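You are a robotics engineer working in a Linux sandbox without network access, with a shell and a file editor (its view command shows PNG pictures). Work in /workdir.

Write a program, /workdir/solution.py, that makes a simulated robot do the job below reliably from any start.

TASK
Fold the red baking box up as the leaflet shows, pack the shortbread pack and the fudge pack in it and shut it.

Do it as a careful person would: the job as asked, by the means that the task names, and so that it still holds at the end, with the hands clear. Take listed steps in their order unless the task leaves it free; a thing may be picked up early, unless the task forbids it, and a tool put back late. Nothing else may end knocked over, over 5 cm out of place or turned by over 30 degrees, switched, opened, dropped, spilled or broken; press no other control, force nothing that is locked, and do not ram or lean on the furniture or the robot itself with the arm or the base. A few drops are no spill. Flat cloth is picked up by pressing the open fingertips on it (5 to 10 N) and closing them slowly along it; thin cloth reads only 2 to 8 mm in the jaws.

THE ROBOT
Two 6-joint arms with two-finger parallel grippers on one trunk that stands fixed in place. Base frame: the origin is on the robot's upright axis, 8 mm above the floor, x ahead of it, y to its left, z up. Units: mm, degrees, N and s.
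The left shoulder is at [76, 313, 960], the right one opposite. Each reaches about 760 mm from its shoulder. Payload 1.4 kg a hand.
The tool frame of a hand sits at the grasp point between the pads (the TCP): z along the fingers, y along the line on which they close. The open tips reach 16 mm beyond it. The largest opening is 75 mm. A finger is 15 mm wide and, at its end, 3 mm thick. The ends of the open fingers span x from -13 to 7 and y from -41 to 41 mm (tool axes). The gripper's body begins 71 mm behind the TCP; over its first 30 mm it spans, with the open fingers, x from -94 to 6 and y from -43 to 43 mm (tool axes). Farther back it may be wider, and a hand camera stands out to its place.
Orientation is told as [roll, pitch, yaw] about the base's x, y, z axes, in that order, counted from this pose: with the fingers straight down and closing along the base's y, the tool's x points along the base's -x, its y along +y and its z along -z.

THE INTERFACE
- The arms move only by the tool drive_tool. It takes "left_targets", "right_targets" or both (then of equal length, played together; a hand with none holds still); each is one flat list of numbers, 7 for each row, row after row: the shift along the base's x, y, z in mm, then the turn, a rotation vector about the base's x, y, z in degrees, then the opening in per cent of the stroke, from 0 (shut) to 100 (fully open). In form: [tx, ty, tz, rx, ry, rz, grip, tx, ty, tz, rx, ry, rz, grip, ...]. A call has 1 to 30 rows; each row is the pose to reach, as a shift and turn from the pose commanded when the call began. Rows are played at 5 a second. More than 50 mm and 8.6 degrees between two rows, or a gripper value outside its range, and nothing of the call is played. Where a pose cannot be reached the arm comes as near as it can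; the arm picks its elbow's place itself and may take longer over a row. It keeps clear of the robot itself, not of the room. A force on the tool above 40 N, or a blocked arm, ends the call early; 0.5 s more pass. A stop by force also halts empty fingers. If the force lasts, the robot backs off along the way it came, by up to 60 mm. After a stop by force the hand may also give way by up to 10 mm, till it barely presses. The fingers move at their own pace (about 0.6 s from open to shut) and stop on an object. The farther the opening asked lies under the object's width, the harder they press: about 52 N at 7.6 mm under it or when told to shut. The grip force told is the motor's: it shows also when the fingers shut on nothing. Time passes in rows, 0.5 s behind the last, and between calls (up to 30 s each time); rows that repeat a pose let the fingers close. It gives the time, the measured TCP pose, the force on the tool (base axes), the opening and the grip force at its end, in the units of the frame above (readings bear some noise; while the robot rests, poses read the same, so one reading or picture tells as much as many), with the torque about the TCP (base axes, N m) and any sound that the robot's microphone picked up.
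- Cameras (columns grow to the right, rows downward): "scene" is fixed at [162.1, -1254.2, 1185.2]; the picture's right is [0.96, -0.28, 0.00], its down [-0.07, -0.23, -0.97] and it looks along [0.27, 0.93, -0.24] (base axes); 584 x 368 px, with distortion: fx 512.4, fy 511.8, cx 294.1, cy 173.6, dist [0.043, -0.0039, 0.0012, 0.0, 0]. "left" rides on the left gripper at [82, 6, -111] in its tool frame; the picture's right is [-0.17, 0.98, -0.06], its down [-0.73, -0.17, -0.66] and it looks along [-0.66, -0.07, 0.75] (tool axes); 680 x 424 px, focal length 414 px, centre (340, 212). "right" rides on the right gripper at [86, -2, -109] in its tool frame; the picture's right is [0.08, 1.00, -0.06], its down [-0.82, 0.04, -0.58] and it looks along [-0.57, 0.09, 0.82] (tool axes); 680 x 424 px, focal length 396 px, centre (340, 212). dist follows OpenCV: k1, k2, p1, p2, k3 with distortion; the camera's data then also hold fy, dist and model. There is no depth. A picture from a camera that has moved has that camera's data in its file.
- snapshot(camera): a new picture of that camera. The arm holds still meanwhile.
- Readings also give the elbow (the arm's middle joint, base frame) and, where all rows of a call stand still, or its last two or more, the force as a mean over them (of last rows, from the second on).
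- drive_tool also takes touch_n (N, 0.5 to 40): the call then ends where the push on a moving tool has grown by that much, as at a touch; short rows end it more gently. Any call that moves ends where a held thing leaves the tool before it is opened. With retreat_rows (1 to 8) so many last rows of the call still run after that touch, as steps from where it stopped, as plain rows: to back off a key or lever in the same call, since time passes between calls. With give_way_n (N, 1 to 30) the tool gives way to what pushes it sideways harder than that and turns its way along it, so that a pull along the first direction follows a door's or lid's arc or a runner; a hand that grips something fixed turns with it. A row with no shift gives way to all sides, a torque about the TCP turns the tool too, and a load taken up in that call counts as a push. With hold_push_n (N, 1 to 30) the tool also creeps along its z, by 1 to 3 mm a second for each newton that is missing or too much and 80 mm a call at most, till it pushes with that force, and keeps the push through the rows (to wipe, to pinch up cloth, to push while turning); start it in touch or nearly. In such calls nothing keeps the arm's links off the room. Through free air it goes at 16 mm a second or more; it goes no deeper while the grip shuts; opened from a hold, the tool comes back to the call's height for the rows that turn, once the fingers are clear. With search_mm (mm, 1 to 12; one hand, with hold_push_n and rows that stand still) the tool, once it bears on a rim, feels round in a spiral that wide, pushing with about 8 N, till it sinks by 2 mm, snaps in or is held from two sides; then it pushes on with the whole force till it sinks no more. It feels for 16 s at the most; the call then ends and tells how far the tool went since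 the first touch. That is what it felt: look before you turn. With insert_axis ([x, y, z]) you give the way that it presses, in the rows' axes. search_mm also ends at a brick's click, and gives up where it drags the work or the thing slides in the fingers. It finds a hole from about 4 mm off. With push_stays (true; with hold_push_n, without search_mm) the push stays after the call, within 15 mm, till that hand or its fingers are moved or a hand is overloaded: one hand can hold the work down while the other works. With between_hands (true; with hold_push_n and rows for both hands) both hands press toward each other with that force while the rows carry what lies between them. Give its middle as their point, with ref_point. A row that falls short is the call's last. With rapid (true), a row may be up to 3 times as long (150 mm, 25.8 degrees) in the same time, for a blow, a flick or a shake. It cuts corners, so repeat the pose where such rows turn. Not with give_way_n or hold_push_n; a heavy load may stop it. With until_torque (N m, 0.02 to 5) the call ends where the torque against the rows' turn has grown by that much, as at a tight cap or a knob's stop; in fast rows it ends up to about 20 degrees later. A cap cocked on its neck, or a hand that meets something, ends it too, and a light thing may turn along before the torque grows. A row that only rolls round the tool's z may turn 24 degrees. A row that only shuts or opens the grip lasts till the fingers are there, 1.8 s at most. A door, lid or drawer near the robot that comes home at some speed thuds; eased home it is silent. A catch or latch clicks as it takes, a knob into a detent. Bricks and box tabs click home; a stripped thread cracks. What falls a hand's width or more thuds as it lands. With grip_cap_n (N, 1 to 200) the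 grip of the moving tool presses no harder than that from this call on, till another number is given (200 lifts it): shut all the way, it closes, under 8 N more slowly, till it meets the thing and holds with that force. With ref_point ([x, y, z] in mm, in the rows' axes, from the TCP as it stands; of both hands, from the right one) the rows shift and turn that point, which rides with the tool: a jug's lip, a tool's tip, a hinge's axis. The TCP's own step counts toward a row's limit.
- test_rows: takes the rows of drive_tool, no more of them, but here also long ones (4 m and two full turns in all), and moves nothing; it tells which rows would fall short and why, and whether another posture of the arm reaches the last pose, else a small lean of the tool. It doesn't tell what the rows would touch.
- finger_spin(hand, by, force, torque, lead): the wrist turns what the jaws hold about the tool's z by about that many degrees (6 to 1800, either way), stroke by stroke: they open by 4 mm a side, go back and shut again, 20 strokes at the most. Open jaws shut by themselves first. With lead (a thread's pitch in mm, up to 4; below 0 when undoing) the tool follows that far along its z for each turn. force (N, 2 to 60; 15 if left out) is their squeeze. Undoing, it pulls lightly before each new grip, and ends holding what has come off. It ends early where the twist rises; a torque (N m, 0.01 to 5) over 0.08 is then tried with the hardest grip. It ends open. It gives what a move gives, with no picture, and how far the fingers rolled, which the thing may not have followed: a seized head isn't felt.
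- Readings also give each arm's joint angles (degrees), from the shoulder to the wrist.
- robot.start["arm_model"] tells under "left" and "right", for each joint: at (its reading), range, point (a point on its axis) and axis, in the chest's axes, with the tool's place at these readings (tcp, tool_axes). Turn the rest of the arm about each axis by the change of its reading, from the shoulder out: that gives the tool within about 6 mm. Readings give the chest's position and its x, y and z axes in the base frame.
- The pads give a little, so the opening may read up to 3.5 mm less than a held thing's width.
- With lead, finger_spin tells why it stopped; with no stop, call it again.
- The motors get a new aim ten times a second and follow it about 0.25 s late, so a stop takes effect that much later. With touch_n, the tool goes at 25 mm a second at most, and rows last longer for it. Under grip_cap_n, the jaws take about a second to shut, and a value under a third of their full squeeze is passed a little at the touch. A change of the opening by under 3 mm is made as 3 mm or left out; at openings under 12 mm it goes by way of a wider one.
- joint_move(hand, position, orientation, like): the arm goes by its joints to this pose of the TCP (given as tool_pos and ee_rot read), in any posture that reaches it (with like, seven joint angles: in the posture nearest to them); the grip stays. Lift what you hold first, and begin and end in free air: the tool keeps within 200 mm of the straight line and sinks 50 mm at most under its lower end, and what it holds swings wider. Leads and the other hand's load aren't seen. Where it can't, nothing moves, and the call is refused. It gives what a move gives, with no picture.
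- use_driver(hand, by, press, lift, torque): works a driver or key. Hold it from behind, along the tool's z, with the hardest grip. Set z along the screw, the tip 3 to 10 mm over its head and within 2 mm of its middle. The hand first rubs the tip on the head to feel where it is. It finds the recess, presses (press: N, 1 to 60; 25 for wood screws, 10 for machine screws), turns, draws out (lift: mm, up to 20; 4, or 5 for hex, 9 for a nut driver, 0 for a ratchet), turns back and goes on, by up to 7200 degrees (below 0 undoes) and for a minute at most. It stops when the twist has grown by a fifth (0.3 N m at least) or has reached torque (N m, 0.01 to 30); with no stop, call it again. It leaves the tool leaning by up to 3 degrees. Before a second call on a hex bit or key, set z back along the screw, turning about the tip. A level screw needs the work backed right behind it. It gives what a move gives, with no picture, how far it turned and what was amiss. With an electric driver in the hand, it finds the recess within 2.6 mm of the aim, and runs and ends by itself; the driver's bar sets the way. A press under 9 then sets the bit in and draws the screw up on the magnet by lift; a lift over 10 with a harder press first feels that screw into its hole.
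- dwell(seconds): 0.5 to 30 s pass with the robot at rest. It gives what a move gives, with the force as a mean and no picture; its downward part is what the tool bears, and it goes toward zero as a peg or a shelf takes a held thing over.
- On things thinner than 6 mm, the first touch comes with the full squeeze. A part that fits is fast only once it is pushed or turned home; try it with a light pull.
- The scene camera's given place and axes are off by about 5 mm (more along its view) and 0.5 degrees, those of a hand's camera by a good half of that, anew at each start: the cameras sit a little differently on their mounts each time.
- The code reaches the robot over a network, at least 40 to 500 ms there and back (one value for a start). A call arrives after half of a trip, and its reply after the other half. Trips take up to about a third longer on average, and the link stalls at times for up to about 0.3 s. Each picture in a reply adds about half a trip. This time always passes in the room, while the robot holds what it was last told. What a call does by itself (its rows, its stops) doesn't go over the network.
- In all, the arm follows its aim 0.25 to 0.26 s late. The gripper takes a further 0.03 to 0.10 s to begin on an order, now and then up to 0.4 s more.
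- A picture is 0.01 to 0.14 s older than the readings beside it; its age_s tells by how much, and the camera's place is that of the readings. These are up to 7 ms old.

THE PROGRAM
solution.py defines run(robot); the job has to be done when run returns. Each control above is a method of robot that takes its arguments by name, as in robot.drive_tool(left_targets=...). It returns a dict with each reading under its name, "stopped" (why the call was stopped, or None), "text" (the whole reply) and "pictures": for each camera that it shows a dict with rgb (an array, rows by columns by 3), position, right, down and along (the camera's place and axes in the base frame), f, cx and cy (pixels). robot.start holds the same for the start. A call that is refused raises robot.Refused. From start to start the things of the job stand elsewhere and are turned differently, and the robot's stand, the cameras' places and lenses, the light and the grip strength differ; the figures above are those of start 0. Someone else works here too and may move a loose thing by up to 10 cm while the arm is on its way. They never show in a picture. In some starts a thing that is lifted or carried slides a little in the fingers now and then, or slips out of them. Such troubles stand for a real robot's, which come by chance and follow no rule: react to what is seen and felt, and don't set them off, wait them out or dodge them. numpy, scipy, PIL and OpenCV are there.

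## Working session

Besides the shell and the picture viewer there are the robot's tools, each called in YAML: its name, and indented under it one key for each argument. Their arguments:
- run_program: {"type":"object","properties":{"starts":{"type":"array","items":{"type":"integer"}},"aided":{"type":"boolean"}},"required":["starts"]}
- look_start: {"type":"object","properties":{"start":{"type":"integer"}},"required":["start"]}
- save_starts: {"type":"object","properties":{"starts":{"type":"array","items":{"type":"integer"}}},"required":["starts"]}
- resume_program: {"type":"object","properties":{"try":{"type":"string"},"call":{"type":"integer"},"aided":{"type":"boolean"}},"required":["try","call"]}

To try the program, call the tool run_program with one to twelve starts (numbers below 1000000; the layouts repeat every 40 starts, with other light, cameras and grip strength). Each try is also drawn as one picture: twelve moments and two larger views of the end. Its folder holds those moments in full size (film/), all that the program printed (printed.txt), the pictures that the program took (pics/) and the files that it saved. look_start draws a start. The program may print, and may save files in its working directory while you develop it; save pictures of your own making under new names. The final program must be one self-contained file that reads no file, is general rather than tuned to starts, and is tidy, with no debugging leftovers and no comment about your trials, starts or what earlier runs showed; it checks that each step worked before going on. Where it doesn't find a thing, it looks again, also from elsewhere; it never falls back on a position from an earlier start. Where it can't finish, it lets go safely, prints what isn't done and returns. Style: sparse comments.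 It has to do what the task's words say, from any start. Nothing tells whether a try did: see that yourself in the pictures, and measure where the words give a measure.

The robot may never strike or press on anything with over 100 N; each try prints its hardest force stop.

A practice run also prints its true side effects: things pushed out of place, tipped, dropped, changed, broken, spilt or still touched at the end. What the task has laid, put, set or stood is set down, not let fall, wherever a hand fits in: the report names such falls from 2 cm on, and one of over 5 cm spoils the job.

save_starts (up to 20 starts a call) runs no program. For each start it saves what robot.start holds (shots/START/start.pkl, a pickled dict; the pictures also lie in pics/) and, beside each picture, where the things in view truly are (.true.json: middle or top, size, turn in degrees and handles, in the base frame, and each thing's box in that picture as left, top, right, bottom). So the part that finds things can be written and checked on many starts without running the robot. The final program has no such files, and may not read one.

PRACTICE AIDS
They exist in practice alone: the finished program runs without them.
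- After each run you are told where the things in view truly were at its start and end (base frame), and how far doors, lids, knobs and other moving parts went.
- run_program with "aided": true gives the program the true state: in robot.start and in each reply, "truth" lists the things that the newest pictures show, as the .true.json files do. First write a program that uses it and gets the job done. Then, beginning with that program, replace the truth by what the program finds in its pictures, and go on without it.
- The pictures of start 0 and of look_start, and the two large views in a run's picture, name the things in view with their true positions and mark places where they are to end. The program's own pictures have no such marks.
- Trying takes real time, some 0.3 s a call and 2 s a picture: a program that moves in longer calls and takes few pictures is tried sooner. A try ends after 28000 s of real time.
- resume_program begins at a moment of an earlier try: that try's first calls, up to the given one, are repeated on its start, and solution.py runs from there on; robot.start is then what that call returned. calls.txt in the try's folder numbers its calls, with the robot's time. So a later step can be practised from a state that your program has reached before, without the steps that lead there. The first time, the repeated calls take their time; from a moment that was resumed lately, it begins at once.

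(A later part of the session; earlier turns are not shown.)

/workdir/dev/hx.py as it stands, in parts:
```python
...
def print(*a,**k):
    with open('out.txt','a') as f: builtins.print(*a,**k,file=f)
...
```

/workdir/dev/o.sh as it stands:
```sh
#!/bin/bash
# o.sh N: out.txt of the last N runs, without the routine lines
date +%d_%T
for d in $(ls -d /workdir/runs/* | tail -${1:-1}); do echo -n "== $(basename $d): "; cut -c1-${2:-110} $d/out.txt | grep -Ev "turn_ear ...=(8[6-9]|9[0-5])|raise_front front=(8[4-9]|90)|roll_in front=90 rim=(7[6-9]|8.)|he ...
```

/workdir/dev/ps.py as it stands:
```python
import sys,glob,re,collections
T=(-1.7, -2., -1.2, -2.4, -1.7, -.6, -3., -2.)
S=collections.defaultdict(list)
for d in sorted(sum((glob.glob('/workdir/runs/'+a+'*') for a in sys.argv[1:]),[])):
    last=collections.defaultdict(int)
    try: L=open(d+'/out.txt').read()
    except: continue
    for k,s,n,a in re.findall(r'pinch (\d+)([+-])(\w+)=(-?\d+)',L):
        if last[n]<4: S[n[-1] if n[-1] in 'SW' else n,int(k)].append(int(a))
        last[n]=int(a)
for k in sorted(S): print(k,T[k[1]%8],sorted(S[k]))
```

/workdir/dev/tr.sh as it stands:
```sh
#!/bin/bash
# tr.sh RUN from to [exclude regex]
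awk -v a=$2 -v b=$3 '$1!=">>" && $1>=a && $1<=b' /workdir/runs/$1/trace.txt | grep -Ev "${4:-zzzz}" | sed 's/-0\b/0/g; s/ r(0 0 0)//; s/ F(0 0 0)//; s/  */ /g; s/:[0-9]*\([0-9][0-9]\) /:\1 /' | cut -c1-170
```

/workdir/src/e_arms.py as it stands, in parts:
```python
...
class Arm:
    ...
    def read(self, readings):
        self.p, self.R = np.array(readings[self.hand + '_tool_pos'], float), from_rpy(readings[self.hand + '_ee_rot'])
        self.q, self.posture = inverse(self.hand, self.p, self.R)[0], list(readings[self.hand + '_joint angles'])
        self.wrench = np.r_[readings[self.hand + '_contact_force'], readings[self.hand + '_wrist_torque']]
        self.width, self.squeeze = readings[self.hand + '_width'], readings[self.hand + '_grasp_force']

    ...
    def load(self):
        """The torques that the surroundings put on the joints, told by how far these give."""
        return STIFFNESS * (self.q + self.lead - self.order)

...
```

```bash
cd /workdir && dev/o.sh 12; python3 dev/ps.py 080
```

```text
04_20:09:58
== 080_start69: edge 288 -4 box (473 -159 737 33) off(5 -2 -5 0)|34 slide (-94 130 -33)(20 -12 10)|48 slide (-17 16 -10)(9 4 3)|80 look#24 r pinch:1382 (2 4 -4 0) RS=12/17|END t=900 calls=475 pics=77|
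== 080_start70: edge 178 -1 box (343 -149 742 -15) off(5 -1 -3 0)|52 slide (37 119 15)(1 -9 -2)|1-RW=7|3-LW=48|4+LW=68|END t=840 calls=501 pics=79|
== 080_start71: edge 258 8 box (532 -110 747 19) off(3 7 -2 1)|18 slide (-153 80 -19)(22 -6 6)|32 slide (-23 13 -5)(0 8 1)|267 look#48 l lift_lid:1606 (-3 4 0 0) flap=33/27|1-RW=6|3-RW=35|4-RW=40|5+RW=74|3-LW=36|4-LW=39|5+LW=75|443 pick shortbread None|END t=1000 calls=537 pics=84|
== 080_start72: edge 276 14 box (533 75 748 27) off(5 -2 -4 0)|18 slide (-156 -107 -27)(24 6 7)|31 slide (-23 -8 -7)(0 -3 1)|1-LW=3|3-LW=41|4+LW=68|END t=871 calls=490 pics=79|
== 080_start73: edge 316 -10 box (429 -249 735 -7) off(3 -2 -1 -1)|33 slide (-45 218 8)(9 -34 -2)|46 slide (-7 34 2)(3 3 0)|! 457 right : (: arm would meet other arm|! 458 stopped in (right hand): force on tool passed its limit at 69 N (read|! 459 left : (: arm would meet other arm|FAILED 459 shut the lid does not stay shut|
== 080_start74: edge 320 12 box (508 -47 738 12) off(0 3 -2 0)|34 slide (-112 18 -12)(22 0 6)|48 slide (-25 4 -5)(3 2 3)|1-RS=0|2-RS=0|3-RS=0|4-RS=0|5-RS=1|6-RS=10|7+RS=27|LS=90|1-flap=41|1-RW=5|3-RW=41|4+RW=69|3-LW=48|4+LW=70|END t=1103 calls=586 pics=92|
== 080_start75: edge 192 -13 box (323 -257 734 -13) off(2 3 -2 0)|61 slide (57 228 14)(-2 -22 -3)|76 slide (3 27 3)(2 8 0)|3-LW=45|4+LW=67|END t=884 calls=515 pics=83|
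== 080_start76: edge 162 -8 box (372 -110 741 18) off(3 3 -3 0)|50 slide (8 81 -18)(4 -5 4)|63 slide (-4 10 -4)(2 5 1)|3-LW=47|4+LW=66|527 look#82 r inspect:1007 (1 3 -1 0) lid=87/92|END t=965 calls=530 pics=83|
== 080_start77: edge 326 -10 box (491 -281 743 -179) off(-7 2 -3 0)|17 spot#11 fudge pick:1172 NONE (363 -688 749)|14 pick fudge None|25 slide (-92 312 -1)(-13 37 0)|40 slide (-7 39 0)(-4 -6 0)|54 draw_near |51 pick shortbread None|59 draw_near |56 pick shortbread None|64 draw_near |61 pick shortbread None|69 draw_near |66 pick shortbread None|74 draw_near |71 pick shortbread None|79 draw_near |76 pick shortbread None|84 draw_near |81 pick shortbread None|89 draw_near |86 pick shortbread None|FAILED 91 arrange the shortbread pack cannot be set aside|
== 080_start78: edge 192 -14 box (371 -36 748 -168) off(-10 1 -3 0)|35 slide (8 66 -12)(-2 -1 2)|427 spot#68 fudge pack_in:1349 NONE (377 58 757)|453 spot#74 fudge pack_in:1349 NONE (379 61 757)|502 look#85 r lift_lid:1606 (-9 -2 -1 0) flap=66/60|END t=929 calls=540 pics=89|
== 080_start79: edge 194 6 box (368 -102 749 17) off(-3 2 0 0)|34 slide (12 72 -17)(4 -6 5)|48 slide (-7 8 -6)(2 3 1)|LS=90|1-RW=13|3-RW=45|4+RW=69|1-LW=0|2-LW=5|3-LW=27|4-LW=35|5+LW=72|! 489 stopped in (left hand): held thing left tool; commanded pose is now m|END t=1048 calls=562 pics=89|
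== 080_start80: edge 294 14 box (489 -25 736 0) off(8 -2 -2 0)|14 pick fudge None|30 slide (-111 -5 0)(20 2 3)|45 slide (-17 -4 -3)(6 0 1)|80 draw_near |72 pick fudge None|1-RW=0|2-RW=5|3-RW=13|4-RW=28|5-RW=45|6-RW=47|7+RW=63|1-LW=3|3-LW=36|4+LW=69|582 look#90 r inspect:1007 (5 -4 -1 0) lid=87/93|END t=998 calls=585 pics=91|
('S', 0) -1.7 [0, 4, 7, 7, 8, 14, 17, 19, 19, 20, 20, 20, 20, 20, 20, 20, 20, 21, 21, 21, 21, 21]
('S', 1) -2.0 [0]
('S', 2) -1.2 [0]
('S', 3) -2.4 [0]
('S', 4) -1.7 [0]
('S', 5) -0.6 [1]
('S', 6) -3.0 [10]
('W', 0) -1.7 [0, 0, 0, 1, 1, 1, 1, 1, 3, 5, 5, 5, 5, 6, 7, 7, 8, 9, 11, 12, 27, 28]
('W', 1) -2.0 [0, 0, 3, 3, 5, 6, 7, 24, 26]
('W', 2) -1.2 [5, 5, 27, 28]
('flap', 0) -1.7 [9, 14, 14, 19, 20, 21, 21, 24, 25, 25, 27]
('inner', 0) -1.7 [5, 6, 6, 6, 6, 6, 7, 7, 7, 8, 8]
```

```bash
cd /workdir && dev/tr.sh 080_start73 447 459 | cut -c1-120; grep -E "meet|passed" runs/080_start73/trace.txt | cut -c1-330; dev/tr.sh 080_start77 51 57 | cut -c1-120;  dev/tr.sh 080_start79 484 491 | cut -c1-120; grep -h "tuck:" runs/0{79,80}*/trace.txt | grep " [lr] (" | awk '$2=="tuck:1678"||$2=="tuck:1679"' | head -0
```

```text
447 tuck:77 l (1 104 7) e(1 0 -1) |7 w0/39 
448 tuck:78 l (-1 102 -1) e(-1 -2 1) F(0 -2 -15) |18 w0/40 
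449 tuck:79 r (-3 -33 86) e(-3 -7 -7) r(-2 1 0) F(0 4 0) |4 w48/2 back=90 flap=100 lid=76
450 settle:32 r (-3 -29 92) e(-3 -3 -2) r(-1 0 0) F(1 4 2) |3 w48/2 flap=110 lid=75
451 settle:32 r (-3 -29 91) e(-3 -3 -2) r(-1 0 0) F(1 4 2) |8 w48/2 flap=112
452 settle:32 r (-1 -25 97) e(-1 1 3) F(1 4 1) |7 w48/2 flap=117 lid=72
453 tuck:81 r (3 -20 83) e(3 12 11) r(3 -1 0) F(1 2 0) |3 w48/2 flap=128 lid=74
454 tuck:83 r (3 -15 91) e(3 18 28) r(7 0 0) F(0 0 -16) |11 w50/16 flap=124 lid=70
455 tuck:84 r (2 -10 102) e(2 26 50) r(10 1 0) F(0 0 -25) |19 w51/31 lid=65
456 settle:32 r (-2 -10 95) e(-2 26 43) r(8 1 0) F(2 -3 -42) |30 w52/51 lid=66
457 settle:32 r (-1 -36 96) F(0 -7 -43) |34 w52/51 
458 let_go:73 r (1 -57 53) F(-2 -1 0) |2 w75/0 flap=88 LBE=90 lid=92 RBE=90
459 withdraw:45 l (-1 104 33) F(1 0 2) |3 w0/39 
>> {'right hand out of reach, approached as far as the arm can': 'row 1 (row 1: the arm would meet the other arm; short by 4.0 mm and 1.0 degrees)'}
>> stopped in row 2 (right hand): the force on the tool passed its limit at 69 N (the readings are from after the stop); the commanded pose is now the measured one
>> {'left hand out of reach, approached as far as the arm can': 'row 4 (row 4: the arm would meet the other arm; short by 18.0 mm and 0.0 degrees)'}
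51 look#22 r arrange:22 (-6 -1 -4 0)
52 travel:51 r (47 456 196) e(-1 0 -2) |1 w75/0 dB(-6 -1 -4 0)
53 travel:51 l (-191 -115 93) e(-1 -1 0) F(-1 0 -1) |6 w74/0 
54 spot#23 shortbread pick:72 (-8 2 1) (693 124 749)
55 travel:51 l (-311 -119 72) e(-2 -2 3) F(0 0 -1) |8 w0/44 
56 draw_near:57 l (-253 -167 4) e(10 2 -15) r(0 -2 -1) F(2 -2 -1) |7 w0/43 
57 withdraw:45 l (-263 -171 73) e(0 -1 -6) F(1 0 1) |2 w0/44 
484 pick:86 l (-10 526 26) e(-1 2 -2) F(0 0 2) |2 w74/0 
485 settle:32 l (-9 523 29) e(0 -1 1) F(0 0 -2) |4 w74/0 
486 pick:88 l (-12 524 1) e(-2 0 -2) F(0 0 1) |2 w74/0 
487 close_on:16 l (-11 524 1) e(-2 0 -2) |2 w51/12 
488 withdraw:45 l (-9 524 66) e(1 0 -3) F(0 0 1) |4 w47/0 
490 play:81 r (-49 -391 197) e(-8 4 -1) r(1 2 0) F(1 -1 2) |2 w75/0 
490 withdraw:45 l (-9 525 67) F(0 -1 -1) |1 w23/0 
```

```bash
cd /workdir && ls runs/080_start73/film | tail -4; dev/tr.sh 080_start73 440 446 | cut -c1-120; OMP_NUM_THREADS=1 python3 - <<'EOF'
exec(open('/workdir/dev/env.py').read())
F=sorted(glob.glob('/workdir/runs/080_start73/film/*'))
im=cv2.imread('/workdir/runs/080_start73/film.png'); print(im.shape); h=im.shape[0]
cv2.imwrite('/workdir/dev/a.png',im[int(h*.58):])
W=pickle.load(open('/workdir/runs/080_start73/wr.pkl','rb'))
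for w in W[-14:]: print(w[0][0],w[1],w[2]-w[1])
EOF
```

```text
08_590s.png
09_693s.png
10_813s.png
11_910s.png
440 swing_lid:58 l (1 -10 151) e(1 1 -3) |6 w0/39 lid=45 back=90
441 swing_lid:59 l (0 -35 120) e(0 0 -4) |8 w0/39 lid=61
442 swing:02 r (0 -139 68) e(0 -1 -3) |1 w0/35 
443 tuck:72 l (0 -7 85) e(0 -2 -2) F(0 1 0) |2 w0/39 lid=70
444 tuck:74 r (0 -40 136) e(0 0 -1) |7 w74/0 
445 look#75 r tuck:75 (2 -4 0 0)
446 tuck:76 r (-1 -42 95) e(-1 -3 -3) r(-1 0 0) F(0 0 -1) |2 w74/0 
(1000, 1280, 3)
r [20.8 33.8 97.8 40.9 73.  22.7] [ 0.4  0.7  0.5 -0.4  0.5  0.2]
l [28.9 47.7 90.  39.3 84.7 29.3] [ 0.3  0.7 -0.6 -0.1  0.2  0.5]
l [29.2 48.9 90.5 37.6 84.9 29.4] [ 0.5  5.1  2.3 -4.2  1.3  0.5]
r [25.4 36.7 92.7 44.2 77.  26.7] [ 0.6 -1.4  0.8 -3.4 -3.7  0.5]
r [25.4 35.5 93.5 43.2 75.8 27. ] [ 1.  -1.2  0.3 -3.8 -4.2  1.2]
r [25.4 35.5 93.6 43.  75.7 27.1] [ 1.   0.1 -1.1 -4.  -4.6  1.1]
r [25.4 35.5 92.6 43.5 74.8 26.8] [ 1.   0.2 -0.7 -4.7 -4.2  0.7]
r [ 21.5  36.1 101.   29.5  63.2  24.6] [ 0.   0.9  0.4 -2.2 -1.5 -0.3]
r [29.1 39.8 84.9 50.4 83.2 30. ] [ 1.1  3.6  0.7 -0.2  6.7  0.8]
r [32.3 43.2 75.4 60.5 89.7 33.1] [ 1.7  6.   1.6 -2.1  8.7  1.7]
r [33.1 44.1 75.6 60.7 92.  33.5] [ 2.3  8.9  4.3 -5.5 15.6  2.7]
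r [33.2 44.  75.7 60.5 92.2 33.5] [ 2.6  9.8  5.1 -3.  14.4  3.7]
r [34.2 48.  77.8 57.6 99.  34.6] [ 0.   0.2  0.5  2.8 -0.1 -0.4]
l [28.9 44.2 89.5 43.  84.5 29.4] [-0.1 -0.8 -0.7 -1.3 -0.2  0.3]
```

View /workdir/dev/a.png

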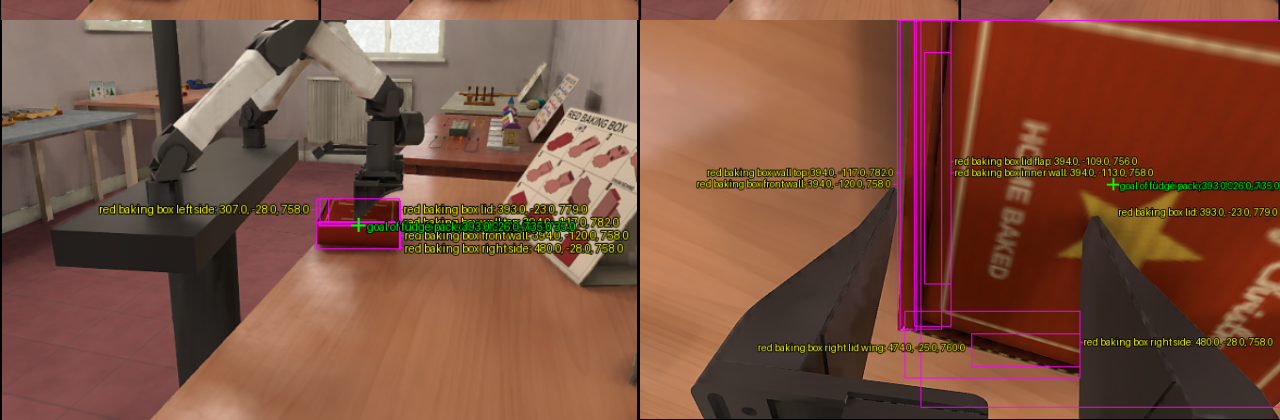

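```bash
cd /workdir && wc -l src/*.py && cat src/e_arms.py
```

```text
  100 src/a_math.py
  135 src/b_box.py
  139 src/c_camera.py
  165 src/d_track.py
  212 src/e_arms.py
   30 src/f_room.py
  101 src/g_things.py
  142 src/h_work.py
  325 src/i_packs.py
  397 src/j_fold.py
 1746 total


# ---------------------------------------------------------------- moving the arms

STIFFNESS = np.radians([75., 80, 80, 10, 10, 10])
FRICTION = np.array([.25, .75, .55, .45, .35, .4])
STROKE = 75.
UNCAPPED = 200


class Unfinished(Exception):
    pass


class Blocked(Unfinished):
    pass


class Aim:
    """A true hand pose, given by a fingertip (finger +1 or -1) or the point between them, and the force it exerts there."""

    def __init__(self, point, R, width, finger=0, force=(0, 0, 0), tighter=0.):
        self.point, self.R, self.width, self.finger, self.tighter = np.array(point, float), R, width, finger, tighter
        self.force = np.array(force, float)
        self.tip = self.point - R[:, 1] * finger * width / 2

    def but(self, shift=(0, 0, 0), **changes):
        return Aim(**{'point': self.point + shift, 'R': self.R, 'width': self.width, 'finger': self.finger,
                      'force': self.force, 'tighter': self.tighter, **changes})

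    def toward(self, other, f):
        def mix(a, b):
            return a + (b - a) * f
        return Aim(mix(self.point, other.point), rot(f * rotvec(other.R @ self.R.T)) @ self.R,
                   mix(self.width, other.width), mix(self.finger, other.finger), mix(self.force, other.force), mix(self.tighter, other.tighter))


class Arm:
    def __init__(self, hand, tracker, readings):
        self.hand, self.tracker = hand, tracker
        self.read(readings)
        self.order, self.grip = self.q.copy(), self.width
        self.lead, self.extra = np.zeros(6), np.zeros(6)
        self.aim, self.halted, self.cap = None, False, UNCAPPED

    def halt(self):
        """Takes the joint order from the motors' torques, after a call that was cut short."""
        p, _, axes, points = forward(self.hand, self.q)
        self.order = self.q - (np.cross(axes, p - points) @ self.wrench[:3] / 1000 + axes @ self.wrench[3:]) / STIFFNESS
        self.lead, self.extra, self.aim, self.halted = np.zeros(6), np.zeros(6), None, True

    def read(self, readings):
        self.p, self.R = np.array(readings[self.hand + '_tool_pos'], float), from_rpy(readings[self.hand + '_ee_rot'])
        self.q, self.posture = inverse(self.hand, self.p, self.R)[0], list(readings[self.hand + '_joint angles'])
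        self.wrench = np.r_[readings[self.hand + '_contact_force'], readings[self.hand + '_wrist_torque']]
        self.width, self.squeeze = readings[self.hand + '_width'], readings[self.hand + '_grasp_force']

    @property
    def load(self):
        """The torques that the surroundings put on the joints, told by how far these give."""
        return STIFFNESS * (self.q + self.lead - self.order)

    def now(self, finger=0):
        tip, R, _ = self.tracker.true_pose(self.hand, self.q, self.load)
        return Aim(tip + R[:, 1] * finger * self.width / 2, R, self.width, finger)

    def levers(self, q, aim):
        p, R, axes, points = forward(self.hand, q)
        return np.cross(axes, p + R @ TIP + aim.point - aim.tip - points) / 1000

    def force(self, finger=0):
        """The force that the fingertip exerts."""
        doubt = STIFFNESS * FRICTION
        return np.linalg.lstsq(self.levers(self.q, self.now(finger)) / doubt[:, None], -self.load / doubt, rcond=None)[0]

    def give(self, q, aim):
        bending = self.tracker.x[ERRORS[self.hand]][6:12]
        return self.levers(q, aim) @ aim.force * (1 / STIFFNESS + bending)

    def orders(self, aims):
        """Joint orders that make up for the joints' softness and friction along these aims."""
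        q, rows = self.tracker.joints_for(self.hand, self.now().tip, self.now().R)[0], []
        for aim in aims:
            before, q = q, self.tracker.joints_for(self.hand, aim.tip, aim.R)[0]
            self.lead = np.clip(self.lead + 15 * (q - before), -FRICTION, FRICTION)
            rows.append((q + self.give(q, aim) + self.lead + self.extra, aim.width - aim.tighter))
        self.aim = aims[-1]
        return rows


class Rig:
    """The robot, moved and seen in true coordinates."""

    def __init__(self, robot):
        self.robot, self.tracker = robot, Tracker()
        self.arms = {hand: Arm(hand, self.tracker, robot.start) for hand in HANDS}
        self.mount = dict.fromkeys(HANDS, np.zeros(3))
        self.clicks = 0

    def view(self, name, pic=None):
        cam = Camera(pic or self.robot.snapshot(camera=name)['pictures'][name])
        if name == 'scene':
            return View(name, cam)
        arm = self.arms[name]
        cam.eye = cam.eye + arm.R @ self.mount[name]
        self.tracker.moved(name, arm.q)
        return View(name, cam, arm.q, arm.load)

    def play(self, orders, **options):
        """Plays rows of (joint order, opening) for one hand or both; False if a squeezed thing slipped out."""
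        rows = {hand: [(self.arms[hand].order, self.arms[hand].grip)] for hand in orders}
        for step in zip(*orders.values()):
            step = [(np.clip(q, LOW + .5, HIGH - .5), width) for q, width in step]
            poses = [(forward(hand, rows[hand][-1][0]), forward(hand, q)) for hand, (q, _) in zip(orders, step)]
            n = int(max(max(np.linalg.norm(b[0] - a[0]) / 46, np.linalg.norm(rotvec(b[1] @ a[1].T)) / 7.6) for a, b in poses)) + 1
            for hand, (q, width) in zip(orders, step):
                before = rows[hand][-1][0]
                rows[hand] += [(before + (q - before) * (k + 1) / n, width) for k in range(n)]
        for hand in orders:
            self.arms[hand].cap = options.get('grip_cap_n', self.arms[hand].cap)
        done, count = 1, len(rows[hand])
        while done < count:
            begin = {hand: forward(hand, self.arms[hand].order) for hand in orders}
            targets, turned, first = {hand + '_targets': [] for hand in orders}, 0, done
            while done < min(count, first + 30) and turned < 80:
                for hand, (p0, R0, _, _) in begin.items():
                    arm = self.arms[hand]
                    arm.order, arm.grip = rows[hand][done]
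                    p, R, _, _ = forward(hand, arm.order)
                    turn = rotvec(R @ R0.T)
                    turned = max(turned, np.linalg.norm(turn))
                    targets[hand + '_targets'] += map(float, (*(p - p0), *turn, np.clip(100 * arm.grip / STROKE, 0, 100)))
                done += 1
            reply = self.heard(self.robot.drive_tool(**targets, **options))
            if reply['stopped'] or any('out of reach' in key for key in reply):
                waiting = {hand: arm.aim for hand, arm in self.arms.items() if hand not in orders and arm.aim}
                for hand in HANDS if reply['stopped'] else orders:
                    self.arms[hand].halt()
                if 'left the tool' not in str(reply['stopped']):
                    raise Blocked(reply['stopped'] or 'a pose is out of reach')
                for hand, aim in waiting.items():
                    self.move(hand, aim)
                return False
        return True

    def realign(self, hand):
        """After a halt the commanded pose is known only roughly; an absolute move in free air sets it anew."""
        arm = self.arms[hand]
        arm.order, arm.halted = np.clip(arm.q, LOW + 2, HIGH - 2), False
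        p, R, _, _ = forward(hand, arm.order)
        try:
            self.heard(self.robot.joint_move(hand=hand, position=p.tolist(), orientation=to_rpy(R).tolist(), like=arm.posture))
        except self.robot.Refused:
            arm.halt()

    def heard(self, reply):
        for arm in self.arms.values():
            arm.read(reply)
        self.clicks += str(reply.get('heard')).count('click')
        return reply

    def move(self, hand, *aims, step=12., **options):
        """Straight lines through the aims, step mm a row."""
        arm = self.arms[hand]
        path = [arm.aim or arm.now().but(width=arm.grip)]
        if options.get('grip_cap_n') == UNCAPPED:
            path = [path[0].but(width=arm.width, tighter=0)]
        for aim in aims:
            last = path[-1]
            n = int(max(np.linalg.norm(aim.tip - last.tip) / step, np.linalg.norm(rotvec(aim.R @ last.R.T)) / min(7.5, step),
                        np.linalg.norm(aim.force - last.force) / 6)) + 1
            path += [last.toward(aim, (k + 1) / n) for k in range(n)]
        return self.play({hand: arm.orders(path[1:])}, **options)

    def close_on(self, hand, aim, cap):
        for rows in (6, 3, 3):
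            self.move(hand, *[aim] * rows, grip_cap_n=cap)
            if self.arms[hand].squeeze > 3:
                return

    def settle(self, hand, tolerance=1., tries=3, limit=4.):
        """Corrects the order till the hand is at its aim, with at most limit newtons more."""
        arm = self.arms[hand]
        for _ in range(tries):
            aim = arm.aim or arm.now()
            now = arm.now(aim.finger)
            if np.linalg.norm(now.point - aim.point) < tolerance:
                return
            q, at = (self.tracker.joints_for(hand, pose.tip, pose.R)[0] for pose in (aim, now))
            lead = np.clip(arm.lead + 15 * (q - at), -FRICTION, FRICTION)
            bound = FRICTION + limit * np.linalg.norm(arm.levers(q, aim), axis=1) / STIFFNESS
            arm.extra = np.clip(arm.order + q - at + .7 * (lead - arm.lead) - (q + arm.give(q, aim) + lead), -bound, bound)
            self.play({hand: arm.orders([aim])})

    def feel(self, hand, finger, height):
        arm = self.arms[hand]
        self.tracker.moved(hand, arm.q)
        self.tracker.touch(hand, arm.q, arm.load, arm.now(finger).point, height)

    def travel(self, aims, step=32.):
        """Takes one hand or both straight through free air, turning the way that the joints allow."""
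        starts = {hand: self.arms[hand].now() for hand in aims}
        joints = {hand: [self.tracker.joints_for(hand, pose.tip, pose.R)[0] for pose in (starts[hand], aim)] for hand, aim in aims.items()}
        n = 1 + int(max(max(np.linalg.norm(aims[hand].tip - starts[hand].tip), 4.5 * np.linalg.norm(b - a)) for hand, (a, b) in joints.items()) / step)
        orders = {}
        for hand, (a, b) in joints.items():
            self.arms[hand].extra = np.zeros(6)
            start, aim = starts[hand], aims[hand]
            path = [aim.but(point=start.tip + f * (aim.tip - start.tip), finger=0, R=self.tracker.true_pose(hand, a + f * (b - a))[1])
                    for f in np.linspace(.6 / n, 1 - .3 / n, n)]
            orders[hand] = self.arms[hand].orders(path + [aim])
        return self.play(orders)
```

```bash
cd /workdir && cat src/h_work.py src/i_packs.py
```

```text
# ---------------------------------------------------------------- moving and looking about the box

def tool(blade, lean=0.):
    """Hand axes with the fingers' broad side toward a level direction, and the wrist leaning away from it."""
    across = np.cross(Z, blade)
    return rot(-lean * across) @ np.column_stack([-blade, across, -Z])


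class Plane:
    """An upright plane in the box's frame in which the jaws open. Called, it gives an aim for the leading (+1) or trailing finger."""

    def __init__(self, tracker, origin, ahead, blade, lean=0.):
        self.tracker, self.origin, self.axes = tracker, np.array([*origin[:2], 0.]), np.column_stack([ahead, Z, blade])
        self.R, self.hinge = tool(blade, lean), np.cross(ahead, Z)
        self.leading = np.sign(self.R[:, 1] @ ahead)

    def __call__(self, ahead, up, roll=0., width=0., finger=1, push=0., press=0., aside=0., nudge=0., tighter=0.):
        box = self.tracker.box
        return Aim(box.at(*(self.origin + self.axes @ [ahead, up, aside])), box.R @ rot(roll * self.hinge) @ self.R, width,
                   finger * self.leading, box.R @ self.axes @ [push, -press, nudge], tighter)

    def place(self, point):
        box = self.tracker.box
        return ((point - box.origin) @ box.R - self.origin) @ self.axes

    def fingertip(self, arm, finger=1):
        return self.place(arm.now(finger * self.leading).point)


# Places of the left hand's fingertips from which to look round, and the way that it faces.
LOOKOUTS = ((380, 190, -90), (340, 400, -75), (260, 460, -30), (350, 220, 60), (400, 340, 60), (420, 180, 40), (260, 170, 60))


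class Worker(Rig):
    def __init__(self, robot):
        super().__init__(robot)
        self.away, self.front_hand, self.lid_hand, self.last_view = X, 'right', 'left', None

    @property
    def level(self):
        return self.tracker.x[PLACE[2]] - HALF_CARD

    def angle(self, crease):
        return self.tracker.x[ANGLE[crease]]

    def plane(self, x, y, ahead, lean=0.):
        return Plane(self.tracker, x * self.away + y * Y, ahead, self.away, lean)

    def room(self, hand, aim):
        """Above 0 where the hand reaches this aim with ease and keeps off the trunk."""
        margin = self.tracker.joints_for(hand, aim.tip, aim.R)[1] - 5
        return min(margin, gap_to_trunk(hand_balls(hand, aim)) - 22) if margin > 0 else margin

    def withdraw(self, hand, height=80.):
        """Lets up, and lifts the hand straight off."""
        arm = self.arms[hand]
        arm.extra = np.zeros(6)
        slack = (arm.aim or arm.now()).but(force=np.zeros(3))
        rise = self.level + height - slack.point[2]
        if rise > 12:
            self.move(hand, slack, slack.but(shift=10 * Z), slack.but(shift=rise * Z), step=25)
        if arm.halted:
            self.realign(hand)

    def go(self, hand, aim):
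        self.withdraw(hand)
        self.travel({hand: aim})

    def rest(self, *hands):
        for hand in sorted(hands, key=lambda hand: -self.arms[hand].p[2]):
            aim = Aim([350, 420 * SIDE[hand], self.level + 200], DOWN, STROKE)
            if np.linalg.norm(aim.tip - self.arms[hand].now().tip) > 20:
                self.withdraw(hand, 100)
                self.travel({hand: aim})

    def look_round(self, first=0):
        """Gives the hands' views from one lookout after the other."""
        for x, y, facing in LOOKOUTS[first:] + LOOKOUTS[:first]:
            for hand in HANDS:
                self.withdraw(hand, 130)
            self.travel({hand: Aim([x, y * s, self.level + 235], tool(spin(2, facing * s) @ X, 5), 0) for hand, s in SIDE.items()})
            yield [self.view(hand) for hand in HANDS]

    def look(self, hand, *creases):
        """Takes a picture into the tracker and gauges these creases in it; False if it does not show the box."""
        tracker, view = self.tracker, self.view(hand)
        self.last_view = view
        tracker.unsettle(1.5, .7, 2)
        for crease in creases:
            tracker.expect(crease, self.angle(crease), 12)
        before = tracker.x.copy(), tracker.P.copy()
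        found = tracker.follow(view)
        if creases:
            angles = [tracker.gauge(view, crease, np.arange(-24 * ('ear' in crease), 100, 3)) for crease in creases]
            tracker.x, tracker.P = before
            for crease, angle in zip(creases, angles):
                tracker.expect(crease, angle, 3)
            found = tracker.follow(view)
        return found > 0

    def approach(self, hand, aim, *creases):
        """Goes to an aim that is bound to the box and looks from there; seeks the box anew if it is gone."""
        for _ in range(3):
            before = self.tracker.box
            self.go(hand, aim)
            if not self.look(hand, *creases):
                self.seek_box(hand, *creases)
            elif np.linalg.norm(self.tracker.box.origin - before.origin) < 25:
                return
            box = self.tracker.box
            aim = aim.but(point=box.at(*(aim.point - before.origin) @ before.R), R=box.R @ before.R.T @ aim.R)
        self.go(hand, aim)

    def seek_box(self, hand, *creases):
        self.withdraw(hand, 220)
        self.tracker.unsettle(15, 5, 8)
        if not any(self.look(name, *creases) for name in (hand, OTHER[hand], 'scene')):
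            raise Unfinished('the box is lost from sight')

    def inspect(self, hand, y, *creases):
        """Gauges creases from above the box's middle line, facing the other hand."""
        facing = Y if hand == self.front_hand else -Y
        self.approach(hand, Plane(self.tracker, y * Y, X, facing)(0, 115, 0, 4, 0), *creases)

    def hold(self, hand, at, up=HALF_CARD, roll=0., width=0., press=24.):
        """Presses the box down at the plane's origin, unless the hand does so already."""
        arm = self.arms[hand]
        for k in range(4):
            if arm.aim and arm.aim.force[2] < -press / 2 and abs(at.fingertip(arm, 0) - [0, up, 0]).max() < 16:
                return
            if not k:
                self.rest(*HANDS)
            self.tracker.unsettle(3, 1.5)
            self.approach(hand, at(0, max(90, up + 45), roll, STROKE, 0))
            self.move(hand, at(0, max(70, up + 25), roll, width, 0), at(0, up + 10, roll, width, 0))
            for forces in ((0, 3, 7), (press,)):
                self.move(hand, *(at(0, up, roll, width, 0, press=force) for force in forces), step=4)
                if up < 5:
                    self.feel(hand, 0, up)
        raise Unfinished('the box cannot be held down')


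# ---------------------------------------------------------------- making room, and handling the packs

PACK_GRIP = 10.
PACK_POINTS = level_grid(0, (66, 22), 22).reshape(-1, 3) * [1, 1.2, 0]
BLANK_AREA = np.array([[-135, -195], [135, 353]])
WORK_AREAS = np.array([[[-160, -325], [160, 390]], [[-65, 390], [65, 480]]])
FOLDED_AREA = np.array([[-92, -95], [92, 340]])
GRASPS = sorted(((max(lean / 10, -lean / 4) + (roll / 6) ** 2 + (shift / 12) ** 2, lean, roll, shift) for lean in (-18, -9, 0, 10, 20, 28, 35)
                 for roll in range(-15, 16, 5) for shift in (-30, -15, 0, 15, 30)))


def gap_to_area(points, box, *areas):
    flat = ((points - box.origin) @ box.R)[:, :2]
    return min(np.linalg.norm(flat - np.clip(flat, *area), axis=1).min() for area in areas)


def box_path(box, goal, n):
    return [box.placed(*(box.origin + f * (goal.origin - box.origin))[:2], box.yaw + f * wrap(goal.yaw - box.yaw)) for f in np.linspace(0, 1, n)]


class Pack:
    """A lying pack, by the middle of its top."""

    def __init__(self, place, yaw):
        self.place, self.yaw = place, yaw
        self.points = place + PACK_POINTS @ spin(2, yaw).T

    def gap_to(self, other):
        return np.linalg.norm(self.points[:, None] - other.points, axis=2).min()

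    def grasp(self, way, lean, roll, shift):
        blade = way * spin(2, self.yaw) @ X
        return Aim(self.place + shift * blade + (5 * abs(sin(lean)) + 32 * abs(sin(roll)) - 16.5) * Z, rot(roll * blade) @ tool(blade, lean), STROKE)


class Packer(Worker):
    def __init__(self, robot):
        super().__init__(robot)
        self.packs, self.table, self.goal = {}, None, None

    def let_go(self, higher_first=True):
        """Sets down a pack or frees a panel that is still held, and takes both hands clear."""
        for hand, arm in sorted(self.arms.items(), key=lambda item: item[1].p[2], reverse=higher_first):
            if self.holds_pack(hand):
                self.set_down(hand, arm.now().but(shift=(self.level + 6 - arm.now().point[2]) * Z))
            elif arm.cap != UNCAPPED or arm.squeeze > 3 and arm.width > 1.5:
                self.move(hand, arm.now().but(width=min(STROKE, arm.width + 40)), grip_cap_n=UNCAPPED)
            self.rest(hand)

    def insist(self, attempt, tries, failure):
        """Repeats an attempt, which is told its number, till it reports success."""
        blocks = 0
        for k in range(tries):
            try:
                if blocks:
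                    self.let_go(blocks % 2 == 1)
                blocks = 0
                if attempt(k):
                    return
            except Blocked:
                blocks += 1
                self.tracker.unsettle(8, 3, 10)
        raise Unfinished(failure)

    def survey(self):
        """Finds the blank, the table's edge and the packs, and chooses where to fold."""
        pictures, tracker = self.robot.start['pictures'], self.tracker
        for hand, arm in self.arms.items():
            self.mount[hand] = mount_error(pictures[hand], arm.p, arm.R, arm.width)[0]
        views = [self.view(name, pictures[name]) for name in ('scene', *HANDS)]
        found = find_blank(tracker, views)
        for k, more in enumerate(self.look_round()):
            views += more
            if found:
                tracker.unsettle(1, .5)
                for view in more:
                    tracker.follow(view)
            found = found or find_blank(tracker, views)
            if found and k > 2:
                break
        else:
            raise Unfinished('the blank is not to be seen')
        for kind in PACKS:
            self.spot(kind, views)
        table = self.table = Table(tracker, views)
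        way = np.sign(cos(tracker.box.yaw))
        self.away, (self.lid_hand, self.front_hand) = way * X, HANDS[::int(way)]
        borne = [table.crossing - way * y * sin(table.yaw) + margin for y, margin in ((-240, 15), (-80, 60), (60, 60), (340, 10))]
        self.goal = tracker.box.placed(np.clip(max(borne), 380, 412), -30 * way, 90 - 90 * way)

    def spot(self, kind, views, middle=(480, 0), reach=(320, 800)):
        level = np.array([*middle[:2], self.level + 2 * PACK_HALF[2]])
        likeness, place, yaw = max((find_pack(kind, view, self.tracker.camera(view)[0], level, reach) for view in views), key=lambda fit: fit[0])
        self.packs.pop(kind, None)
        if likeness > .58:
            self.packs[kind] = Pack(place, yaw)
        return kind in self.packs

    def locate(self, kind):
        if kind not in self.packs and not any(self.spot(kind, views + [self.view('scene')]) for views in self.look_round(2)):
            raise Unfinished(f'the {kind} pack is not to be seen')
        return self.packs[kind]

    def best_grasp(self, pack, walls=None, hands=HANDS, limit=np.inf):
        """The hand and the most upright grasp that reach a pack, clear of a box whose walls stand."""
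        for cost, *form in GRASPS:
            options = []
            for hand in hands:
                for way in (1, -1) * bool(cost <= limit and np.linalg.norm((pack.place - shoulder(hand))[:2]) < 740):
                    aim = pack.grasp(way, *form)
                    room = self.room(hand, aim)
                    if room > 0 and walls and gap_to_area(pack.points, walls, FOLDED_AREA) > 0:
                        room = min(room, gap_to_block(hand_balls(hand, aim), walls.at(0, 122, 25), walls.R, [90, 217, 25]) - 8)
                    if room > 0 and self.room(hand, aim.but(shift=65 * Z)) > 0:
                        options.append((room, hand, (way, *form)))
            if options:
                return max(options)[1:]
        return None

    def reaching(self, hand, point, force=(0, 0, 0)):
        """An aim for the shut fingers that leans as far as the distance demands."""
        out = (point - shoulder(hand)) * [1, 1, 0]
        return Aim(point, tool(unit(out), np.clip((np.linalg.norm(out) - 420) / 4.6, 0, 38 if point[2] < self.level + 16 else 48)), 0, force=force)

    def draw_near(self, pack):
        """Slides a pack that no grasp reaches, by a light touch on its top."""
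        hand = min(HANDS, key=lambda hand: np.linalg.norm(pack.place - shoulder(hand)))
        way = unit((shoulder(hand) + [360, 120 * SIDE[hand], 0] - pack.place) * [1, 1, 0])
        touch = max((pack.place + shift * spin(2, pack.yaw) @ X for shift in (-35, 35)), key=lambda point: point @ way)
        self.go(hand, self.reaching(hand, touch + 50 * Z))
        self.move(hand, self.reaching(hand, touch), self.reaching(hand, touch, -4 * Z), self.reaching(hand, touch + 70 * way, 2 * way - 4 * Z), step=6)

    def pick(self, kind):
        """Grips a pack where it is seen to lie; gives the hand and its grasp, or None."""
        walls = self.tracker.box if self.angle('front') > 45 else None
        pack = self.locate(kind)
        plan = self.best_grasp(pack, walls)
        hand = plan[0] if plan else min(HANDS, key=lambda hand: np.linalg.norm(pack.place - shoulder(hand)))
        self.rest(OTHER[hand])
        for _ in range(4):
            above = pack.grasp(*plan[1]) if plan else self.reaching(hand, pack.place + 70 * unit(shoulder(hand) - pack.place))
            self.go(hand, max((above.but(shift=75 * Z + back * above.R[:, 0], width=STROKE) for back in (35, 0)), key=lambda aim: self.room(hand, aim) > 0))
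            view = self.view(hand)
            self.tracker.unsettle(1, .5, 1)
            self.tracker.follow(view)
            if not self.spot(kind, [view], pack.place, 130):
                return None
            before, pack = pack, self.packs[kind]
            plan = self.best_grasp(pack, walls, [hand])
            if np.linalg.norm(pack.place - before.place) < 10:
                break
        if not plan:
            if not self.best_grasp(pack, walls):
                self.draw_near(pack)
            return None
        arm, aim = self.arms[hand], pack.grasp(*plan[1])
        if walls and gap_to_area(pack.points, walls, FOLDED_AREA) < 20:
            aim = aim.but(width=64)
        self.travel({hand: aim.but(shift=55 * Z)})
        self.move(hand, aim.but(shift=26 * Z))
        self.settle(hand, 2.5, 1)
        self.move(hand, aim, step=7)
        self.close_on(hand, aim.but(width=52, tighter=30), PACK_GRIP)
        if self.holds_pack(hand):
            return hand, plan[1]
        self.move(hand, arm.now().but(width=aim.width), grip_cap_n=UNCAPPED)
        return None

    def holds_pack(self, hand):
        arm = self.arms[hand]
        return arm.cap == PACK_GRIP and 42 < arm.width < 60 and arm.squeeze > 3

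    def carry(self, hand, aim, height):
        """Takes the held pack to that height above the aim; False if it is lost on the way."""
        self.withdraw(hand, height + 4)
        if self.holds_pack(hand):
            self.travel({hand: aim.but(shift=height * Z, width=52, tighter=30, force=Z)}, 24)
        return self.holds_pack(hand)

    def set_down(self, hand, aim):
        held = aim.but(width=52, tighter=30)
        for height, step in ((30, 10), (10, 7), (-3, 4)):
            if self.holds_pack(hand):
                self.move(hand, held.but(shift=height * Z), step=step)
        loose = self.arms[hand].now().but(width=62)
        self.move(hand, loose, loose, grip_cap_n=UNCAPPED)
        self.withdraw(hand)

    def parking_place(self, kind, hand, way, lean, shift):
        """The best free spot for a held pack, and the hand's aim there."""
        table, path = self.table, box_path(self.tracker.box, self.goal, 7)
        others, spots = [pack for name, pack in self.packs.items() if name != kind], []
        for place in level_grid([440, 420 * SIDE[hand], self.level + 20], (220, 220), 20).reshape(-1, 3):
            for turn in (0, 45, -45, 90, -90):
                pack = Pack(place, turn + 90 - 90 * way)
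                behind, along = table.place(pack.points).T
                if behind.min() > 8 and behind.max() < 380:
                    detour = 1000 * (gap_to_area(pack.points, self.goal, *WORK_AREAS) < 12) + 2 * max(abs(along.mean()) - 420, 0)
                    spots.append((detour + abs(np.linalg.norm((place - shoulder(hand))[:2]) - 380) + abs(place[1]) + abs(turn), pack))
        for _, pack in sorted(spots, key=lambda spot: spot[0]):
            aim = pack.grasp(way, lean, 0, shift)
            if (all(pack.gap_to(other) > 30 for other in others) and all(gap_to_area(pack.points, box, BLANK_AREA) > 25 for box in path)
                    and (abs(table.place(pack.place)[1]) < 425 or table.looks_bare(pack.points)) and self.room(hand, aim) > 0):
                return pack, aim
        raise Unfinished(f'there is no room for the {kind} pack')

    def clear_away(self, kind, sliding):
        """Sets a pack aside if it lies where the blank is to slide, where the hands are to work or where they could not get it later."""
        def attempt(_):
            pack = self.locate(kind)
            if sliding:
                free = all(gap_to_area(pack.points, box, BLANK_AREA) > 15 for box in box_path(self.tracker.box, self.goal, 7))
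            else:
                free = gap_to_area(pack.points, self.goal, *WORK_AREAS) > 0 and self.best_grasp(pack, self.goal, limit=4)
            if not free and (held := self.pick(kind)):
                hand, (way, lean, _, shift) = held
                pack, aim = self.parking_place(kind, hand, way, lean, shift)
                del self.packs[kind]
                if self.carry(hand, aim, 32 if self.angle('left side') + self.angle('right side') < 45 else 64):
                    self.set_down(hand, aim)
                    self.spot(kind, [self.view(hand)], pack.place, 60)
            return free
        self.insist(attempt, 8, f'the {kind} pack cannot be set aside')

    def slide(self, path, spots):
        """Presses on the box at these spots, one for each hand, and slides it along the path; the hand that goes less far presses less."""
        tracks = {hand: np.array([box.at(*spot, HALF_CARD) for box in path]) for hand, spot in spots.items()}
        ways = {hand: np.linalg.norm(track[-1] - track[0]) + 1 for hand, track in tracks.items()}
        presses = {hand: max(3., 14 * way / max(ways.values())) for hand, way in ways.items()}
        for hand, track in tracks.items():
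            self.move(hand, self.reaching(hand, track[0] + 12 * Z), step=20)
            self.move(hand, *(self.reaching(hand, track[0], -force * Z) for force in (0, 3, presses[hand])), step=5)
        orders = {}
        for hand, track in tracks.items():
            steps = np.diff(track, axis=0)
            pulls = steps / np.maximum(np.linalg.norm(steps, axis=1, keepdims=True), 12 / len(steps))
            stages = [(track[0], .4 * pulls[0]), (track[0], .8 * pulls[0]), *zip(track[1:], pulls)]
            orders[hand] = self.arms[hand].orders([self.reaching(hand, point + 7 * pull, presses[hand] * (.44 * pull - Z)) for point, pull in stages])
        self.play(orders)
        for hand in spots:
            if self.arms[hand].aim:
                self.settle(hand, 8, 1, 2)
        self.play({hand: self.arms[hand].orders([self.arms[hand].now().but(force=-share * press * Z) for share in (1, 1, .4, 0)])
                   for hand, press in presses.items()})
        self.tracker.x[[0, 1, YAW]] = *path[-1].origin[:2], path[-1].yaw
        self.tracker.unsettle(15, 5)

    def sliding_plan(self):
        """A path toward the goal, and the spots at which both hands, or else one, can press all along it."""
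        box = self.tracker.box
        across = (0, -55, 55, -105, 105) if self.angle('left side') + self.angle('right side') < 45 else (0,)

        def within_reach(hand, rows, path):
            spots = sorted(((x, y) for y in rows for x in across if panel_at(np.array([x, y])) >= 0), key=lambda spot: np.hypot(spot[0], spot[1] - rows[0]))
            return next((spot for spot in spots if all(self.table.place(pose.at(*spot))[0] > 25 and self.room(hand, self.reaching(hand, pose.at(*spot))) > 3
                                                       for pose in path[::4] + path[-1:])), None)
        path = box_path(box, self.goal, int((np.linalg.norm(self.goal.origin - box.origin) + 3 * abs(wrap(self.goal.yaw - box.yaw))) / 10) + 3)
        for part in (path, path[:len(path) // 2 + 1]):
            spots = {self.front_hand: within_reach(self.front_hand, (-20, -60) if len(across) == 1 else (-60, -115, 0), part),
                     self.lid_hand: within_reach(self.lid_hand, (250, 290, 210), part)}
            if all(spots.values()):
                return part, spots
        shift = self.goal.at(0, 70) - box.at(0, 70)
        shift += self.table.R @ X * max(0, 60 - self.table.place(box.at(0, 230) + shift)[0])
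        path = box_path(box, box.placed(*(box.origin + shift)[:2], box.yaw), int(np.linalg.norm(shift) / 10) + 3)
        for hand in sorted(HANDS, key=lambda hand: np.linalg.norm(box.at(0, 70) - shoulder(hand))):
            if spot := within_reach(hand, (60, 0, 170), path):
                return path, {hand: spot}
        raise Unfinished('the box lies out of reach')

    def in_place(self, shift, turn):
        box = self.tracker.box
        return np.linalg.norm((box.at(0, 70) - self.goal.at(0, 70))[:2] * [1, .6]) < shift and abs(wrap(box.yaw - self.goal.yaw)) < turn

    def arrange(self):
        """Slides the box to where both hands can work on it, with the packs out of the way."""
        def attempt(k):
            if self.in_place(12 + k, 3 + k / 3):
                return True
            for kind in PACKS:
                self.clear_away(kind, True)
            path, spots = self.sliding_plan()
            self.rest(*(hand for hand in HANDS if hand not in spots or self.arms[hand].p[1] * SIDE[hand] < 100 and k == 0))
            for hand in spots:
                self.withdraw(hand, 100)
            self.travel({hand: self.reaching(hand, path[0].at(*spot, 100)) for hand, spot in spots.items()})
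            if not any([self.look(hand) for hand in spots]):
                self.seek_box(next(iter(spots)))
            if max(np.linalg.norm(self.tracker.box.at(*spot) - path[0].at(*spot)) for spot in spots.values()) < 15:
                self.slide(box_path(self.tracker.box, path[-1], len(path)), spots)
                for hand in spots:
                    self.withdraw(hand, 100)
                if not any([self.look(hand) for hand in spots]):
                    self.seek_box(next(iter(spots)))
            return False
        self.insist(attempt, 10, 'the box cannot be slid into reach')
        for kind in PACKS:
            self.clear_away(kind, False)

    def pack_in(self, kind, y):
        """Lays a pack across the box, y from its middle."""
        def attempt(_):
            if not (held := self.pick(kind)):
                return False
            hand, (_, lean, _, shift) = held
            del self.packs[kind]

            def berth():
                return Pack(self.tracker.box.at(0, y, HALF_CARD + 20), self.tracker.box.yaw).grasp(self.away[0], lean, 0, shift)
            if not self.carry(hand, berth(), 66):
                return False
            if not self.look(hand):
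                self.seek_box(hand)
            if not self.carry(hand, berth(), 56):
                return False
            self.settle(hand, 2, 2)
            self.set_down(hand, berth())
            self.approach(hand, self.plane(-45, y, Y, 5)(0, 115, 0, STROKE, 0))
            if not self.spot(kind, [self.last_view], berth().point, 60):
                return False
            flat = (self.packs[kind].points - self.tracker.box.origin) @ self.tracker.box.R
            return abs(flat[:, 0]).max() < 77 and -72 < flat[:, 1].min() and flat[:, 1].max() < 88
        self.insist(attempt, 6, f'the {kind} pack cannot be laid in the box')
```

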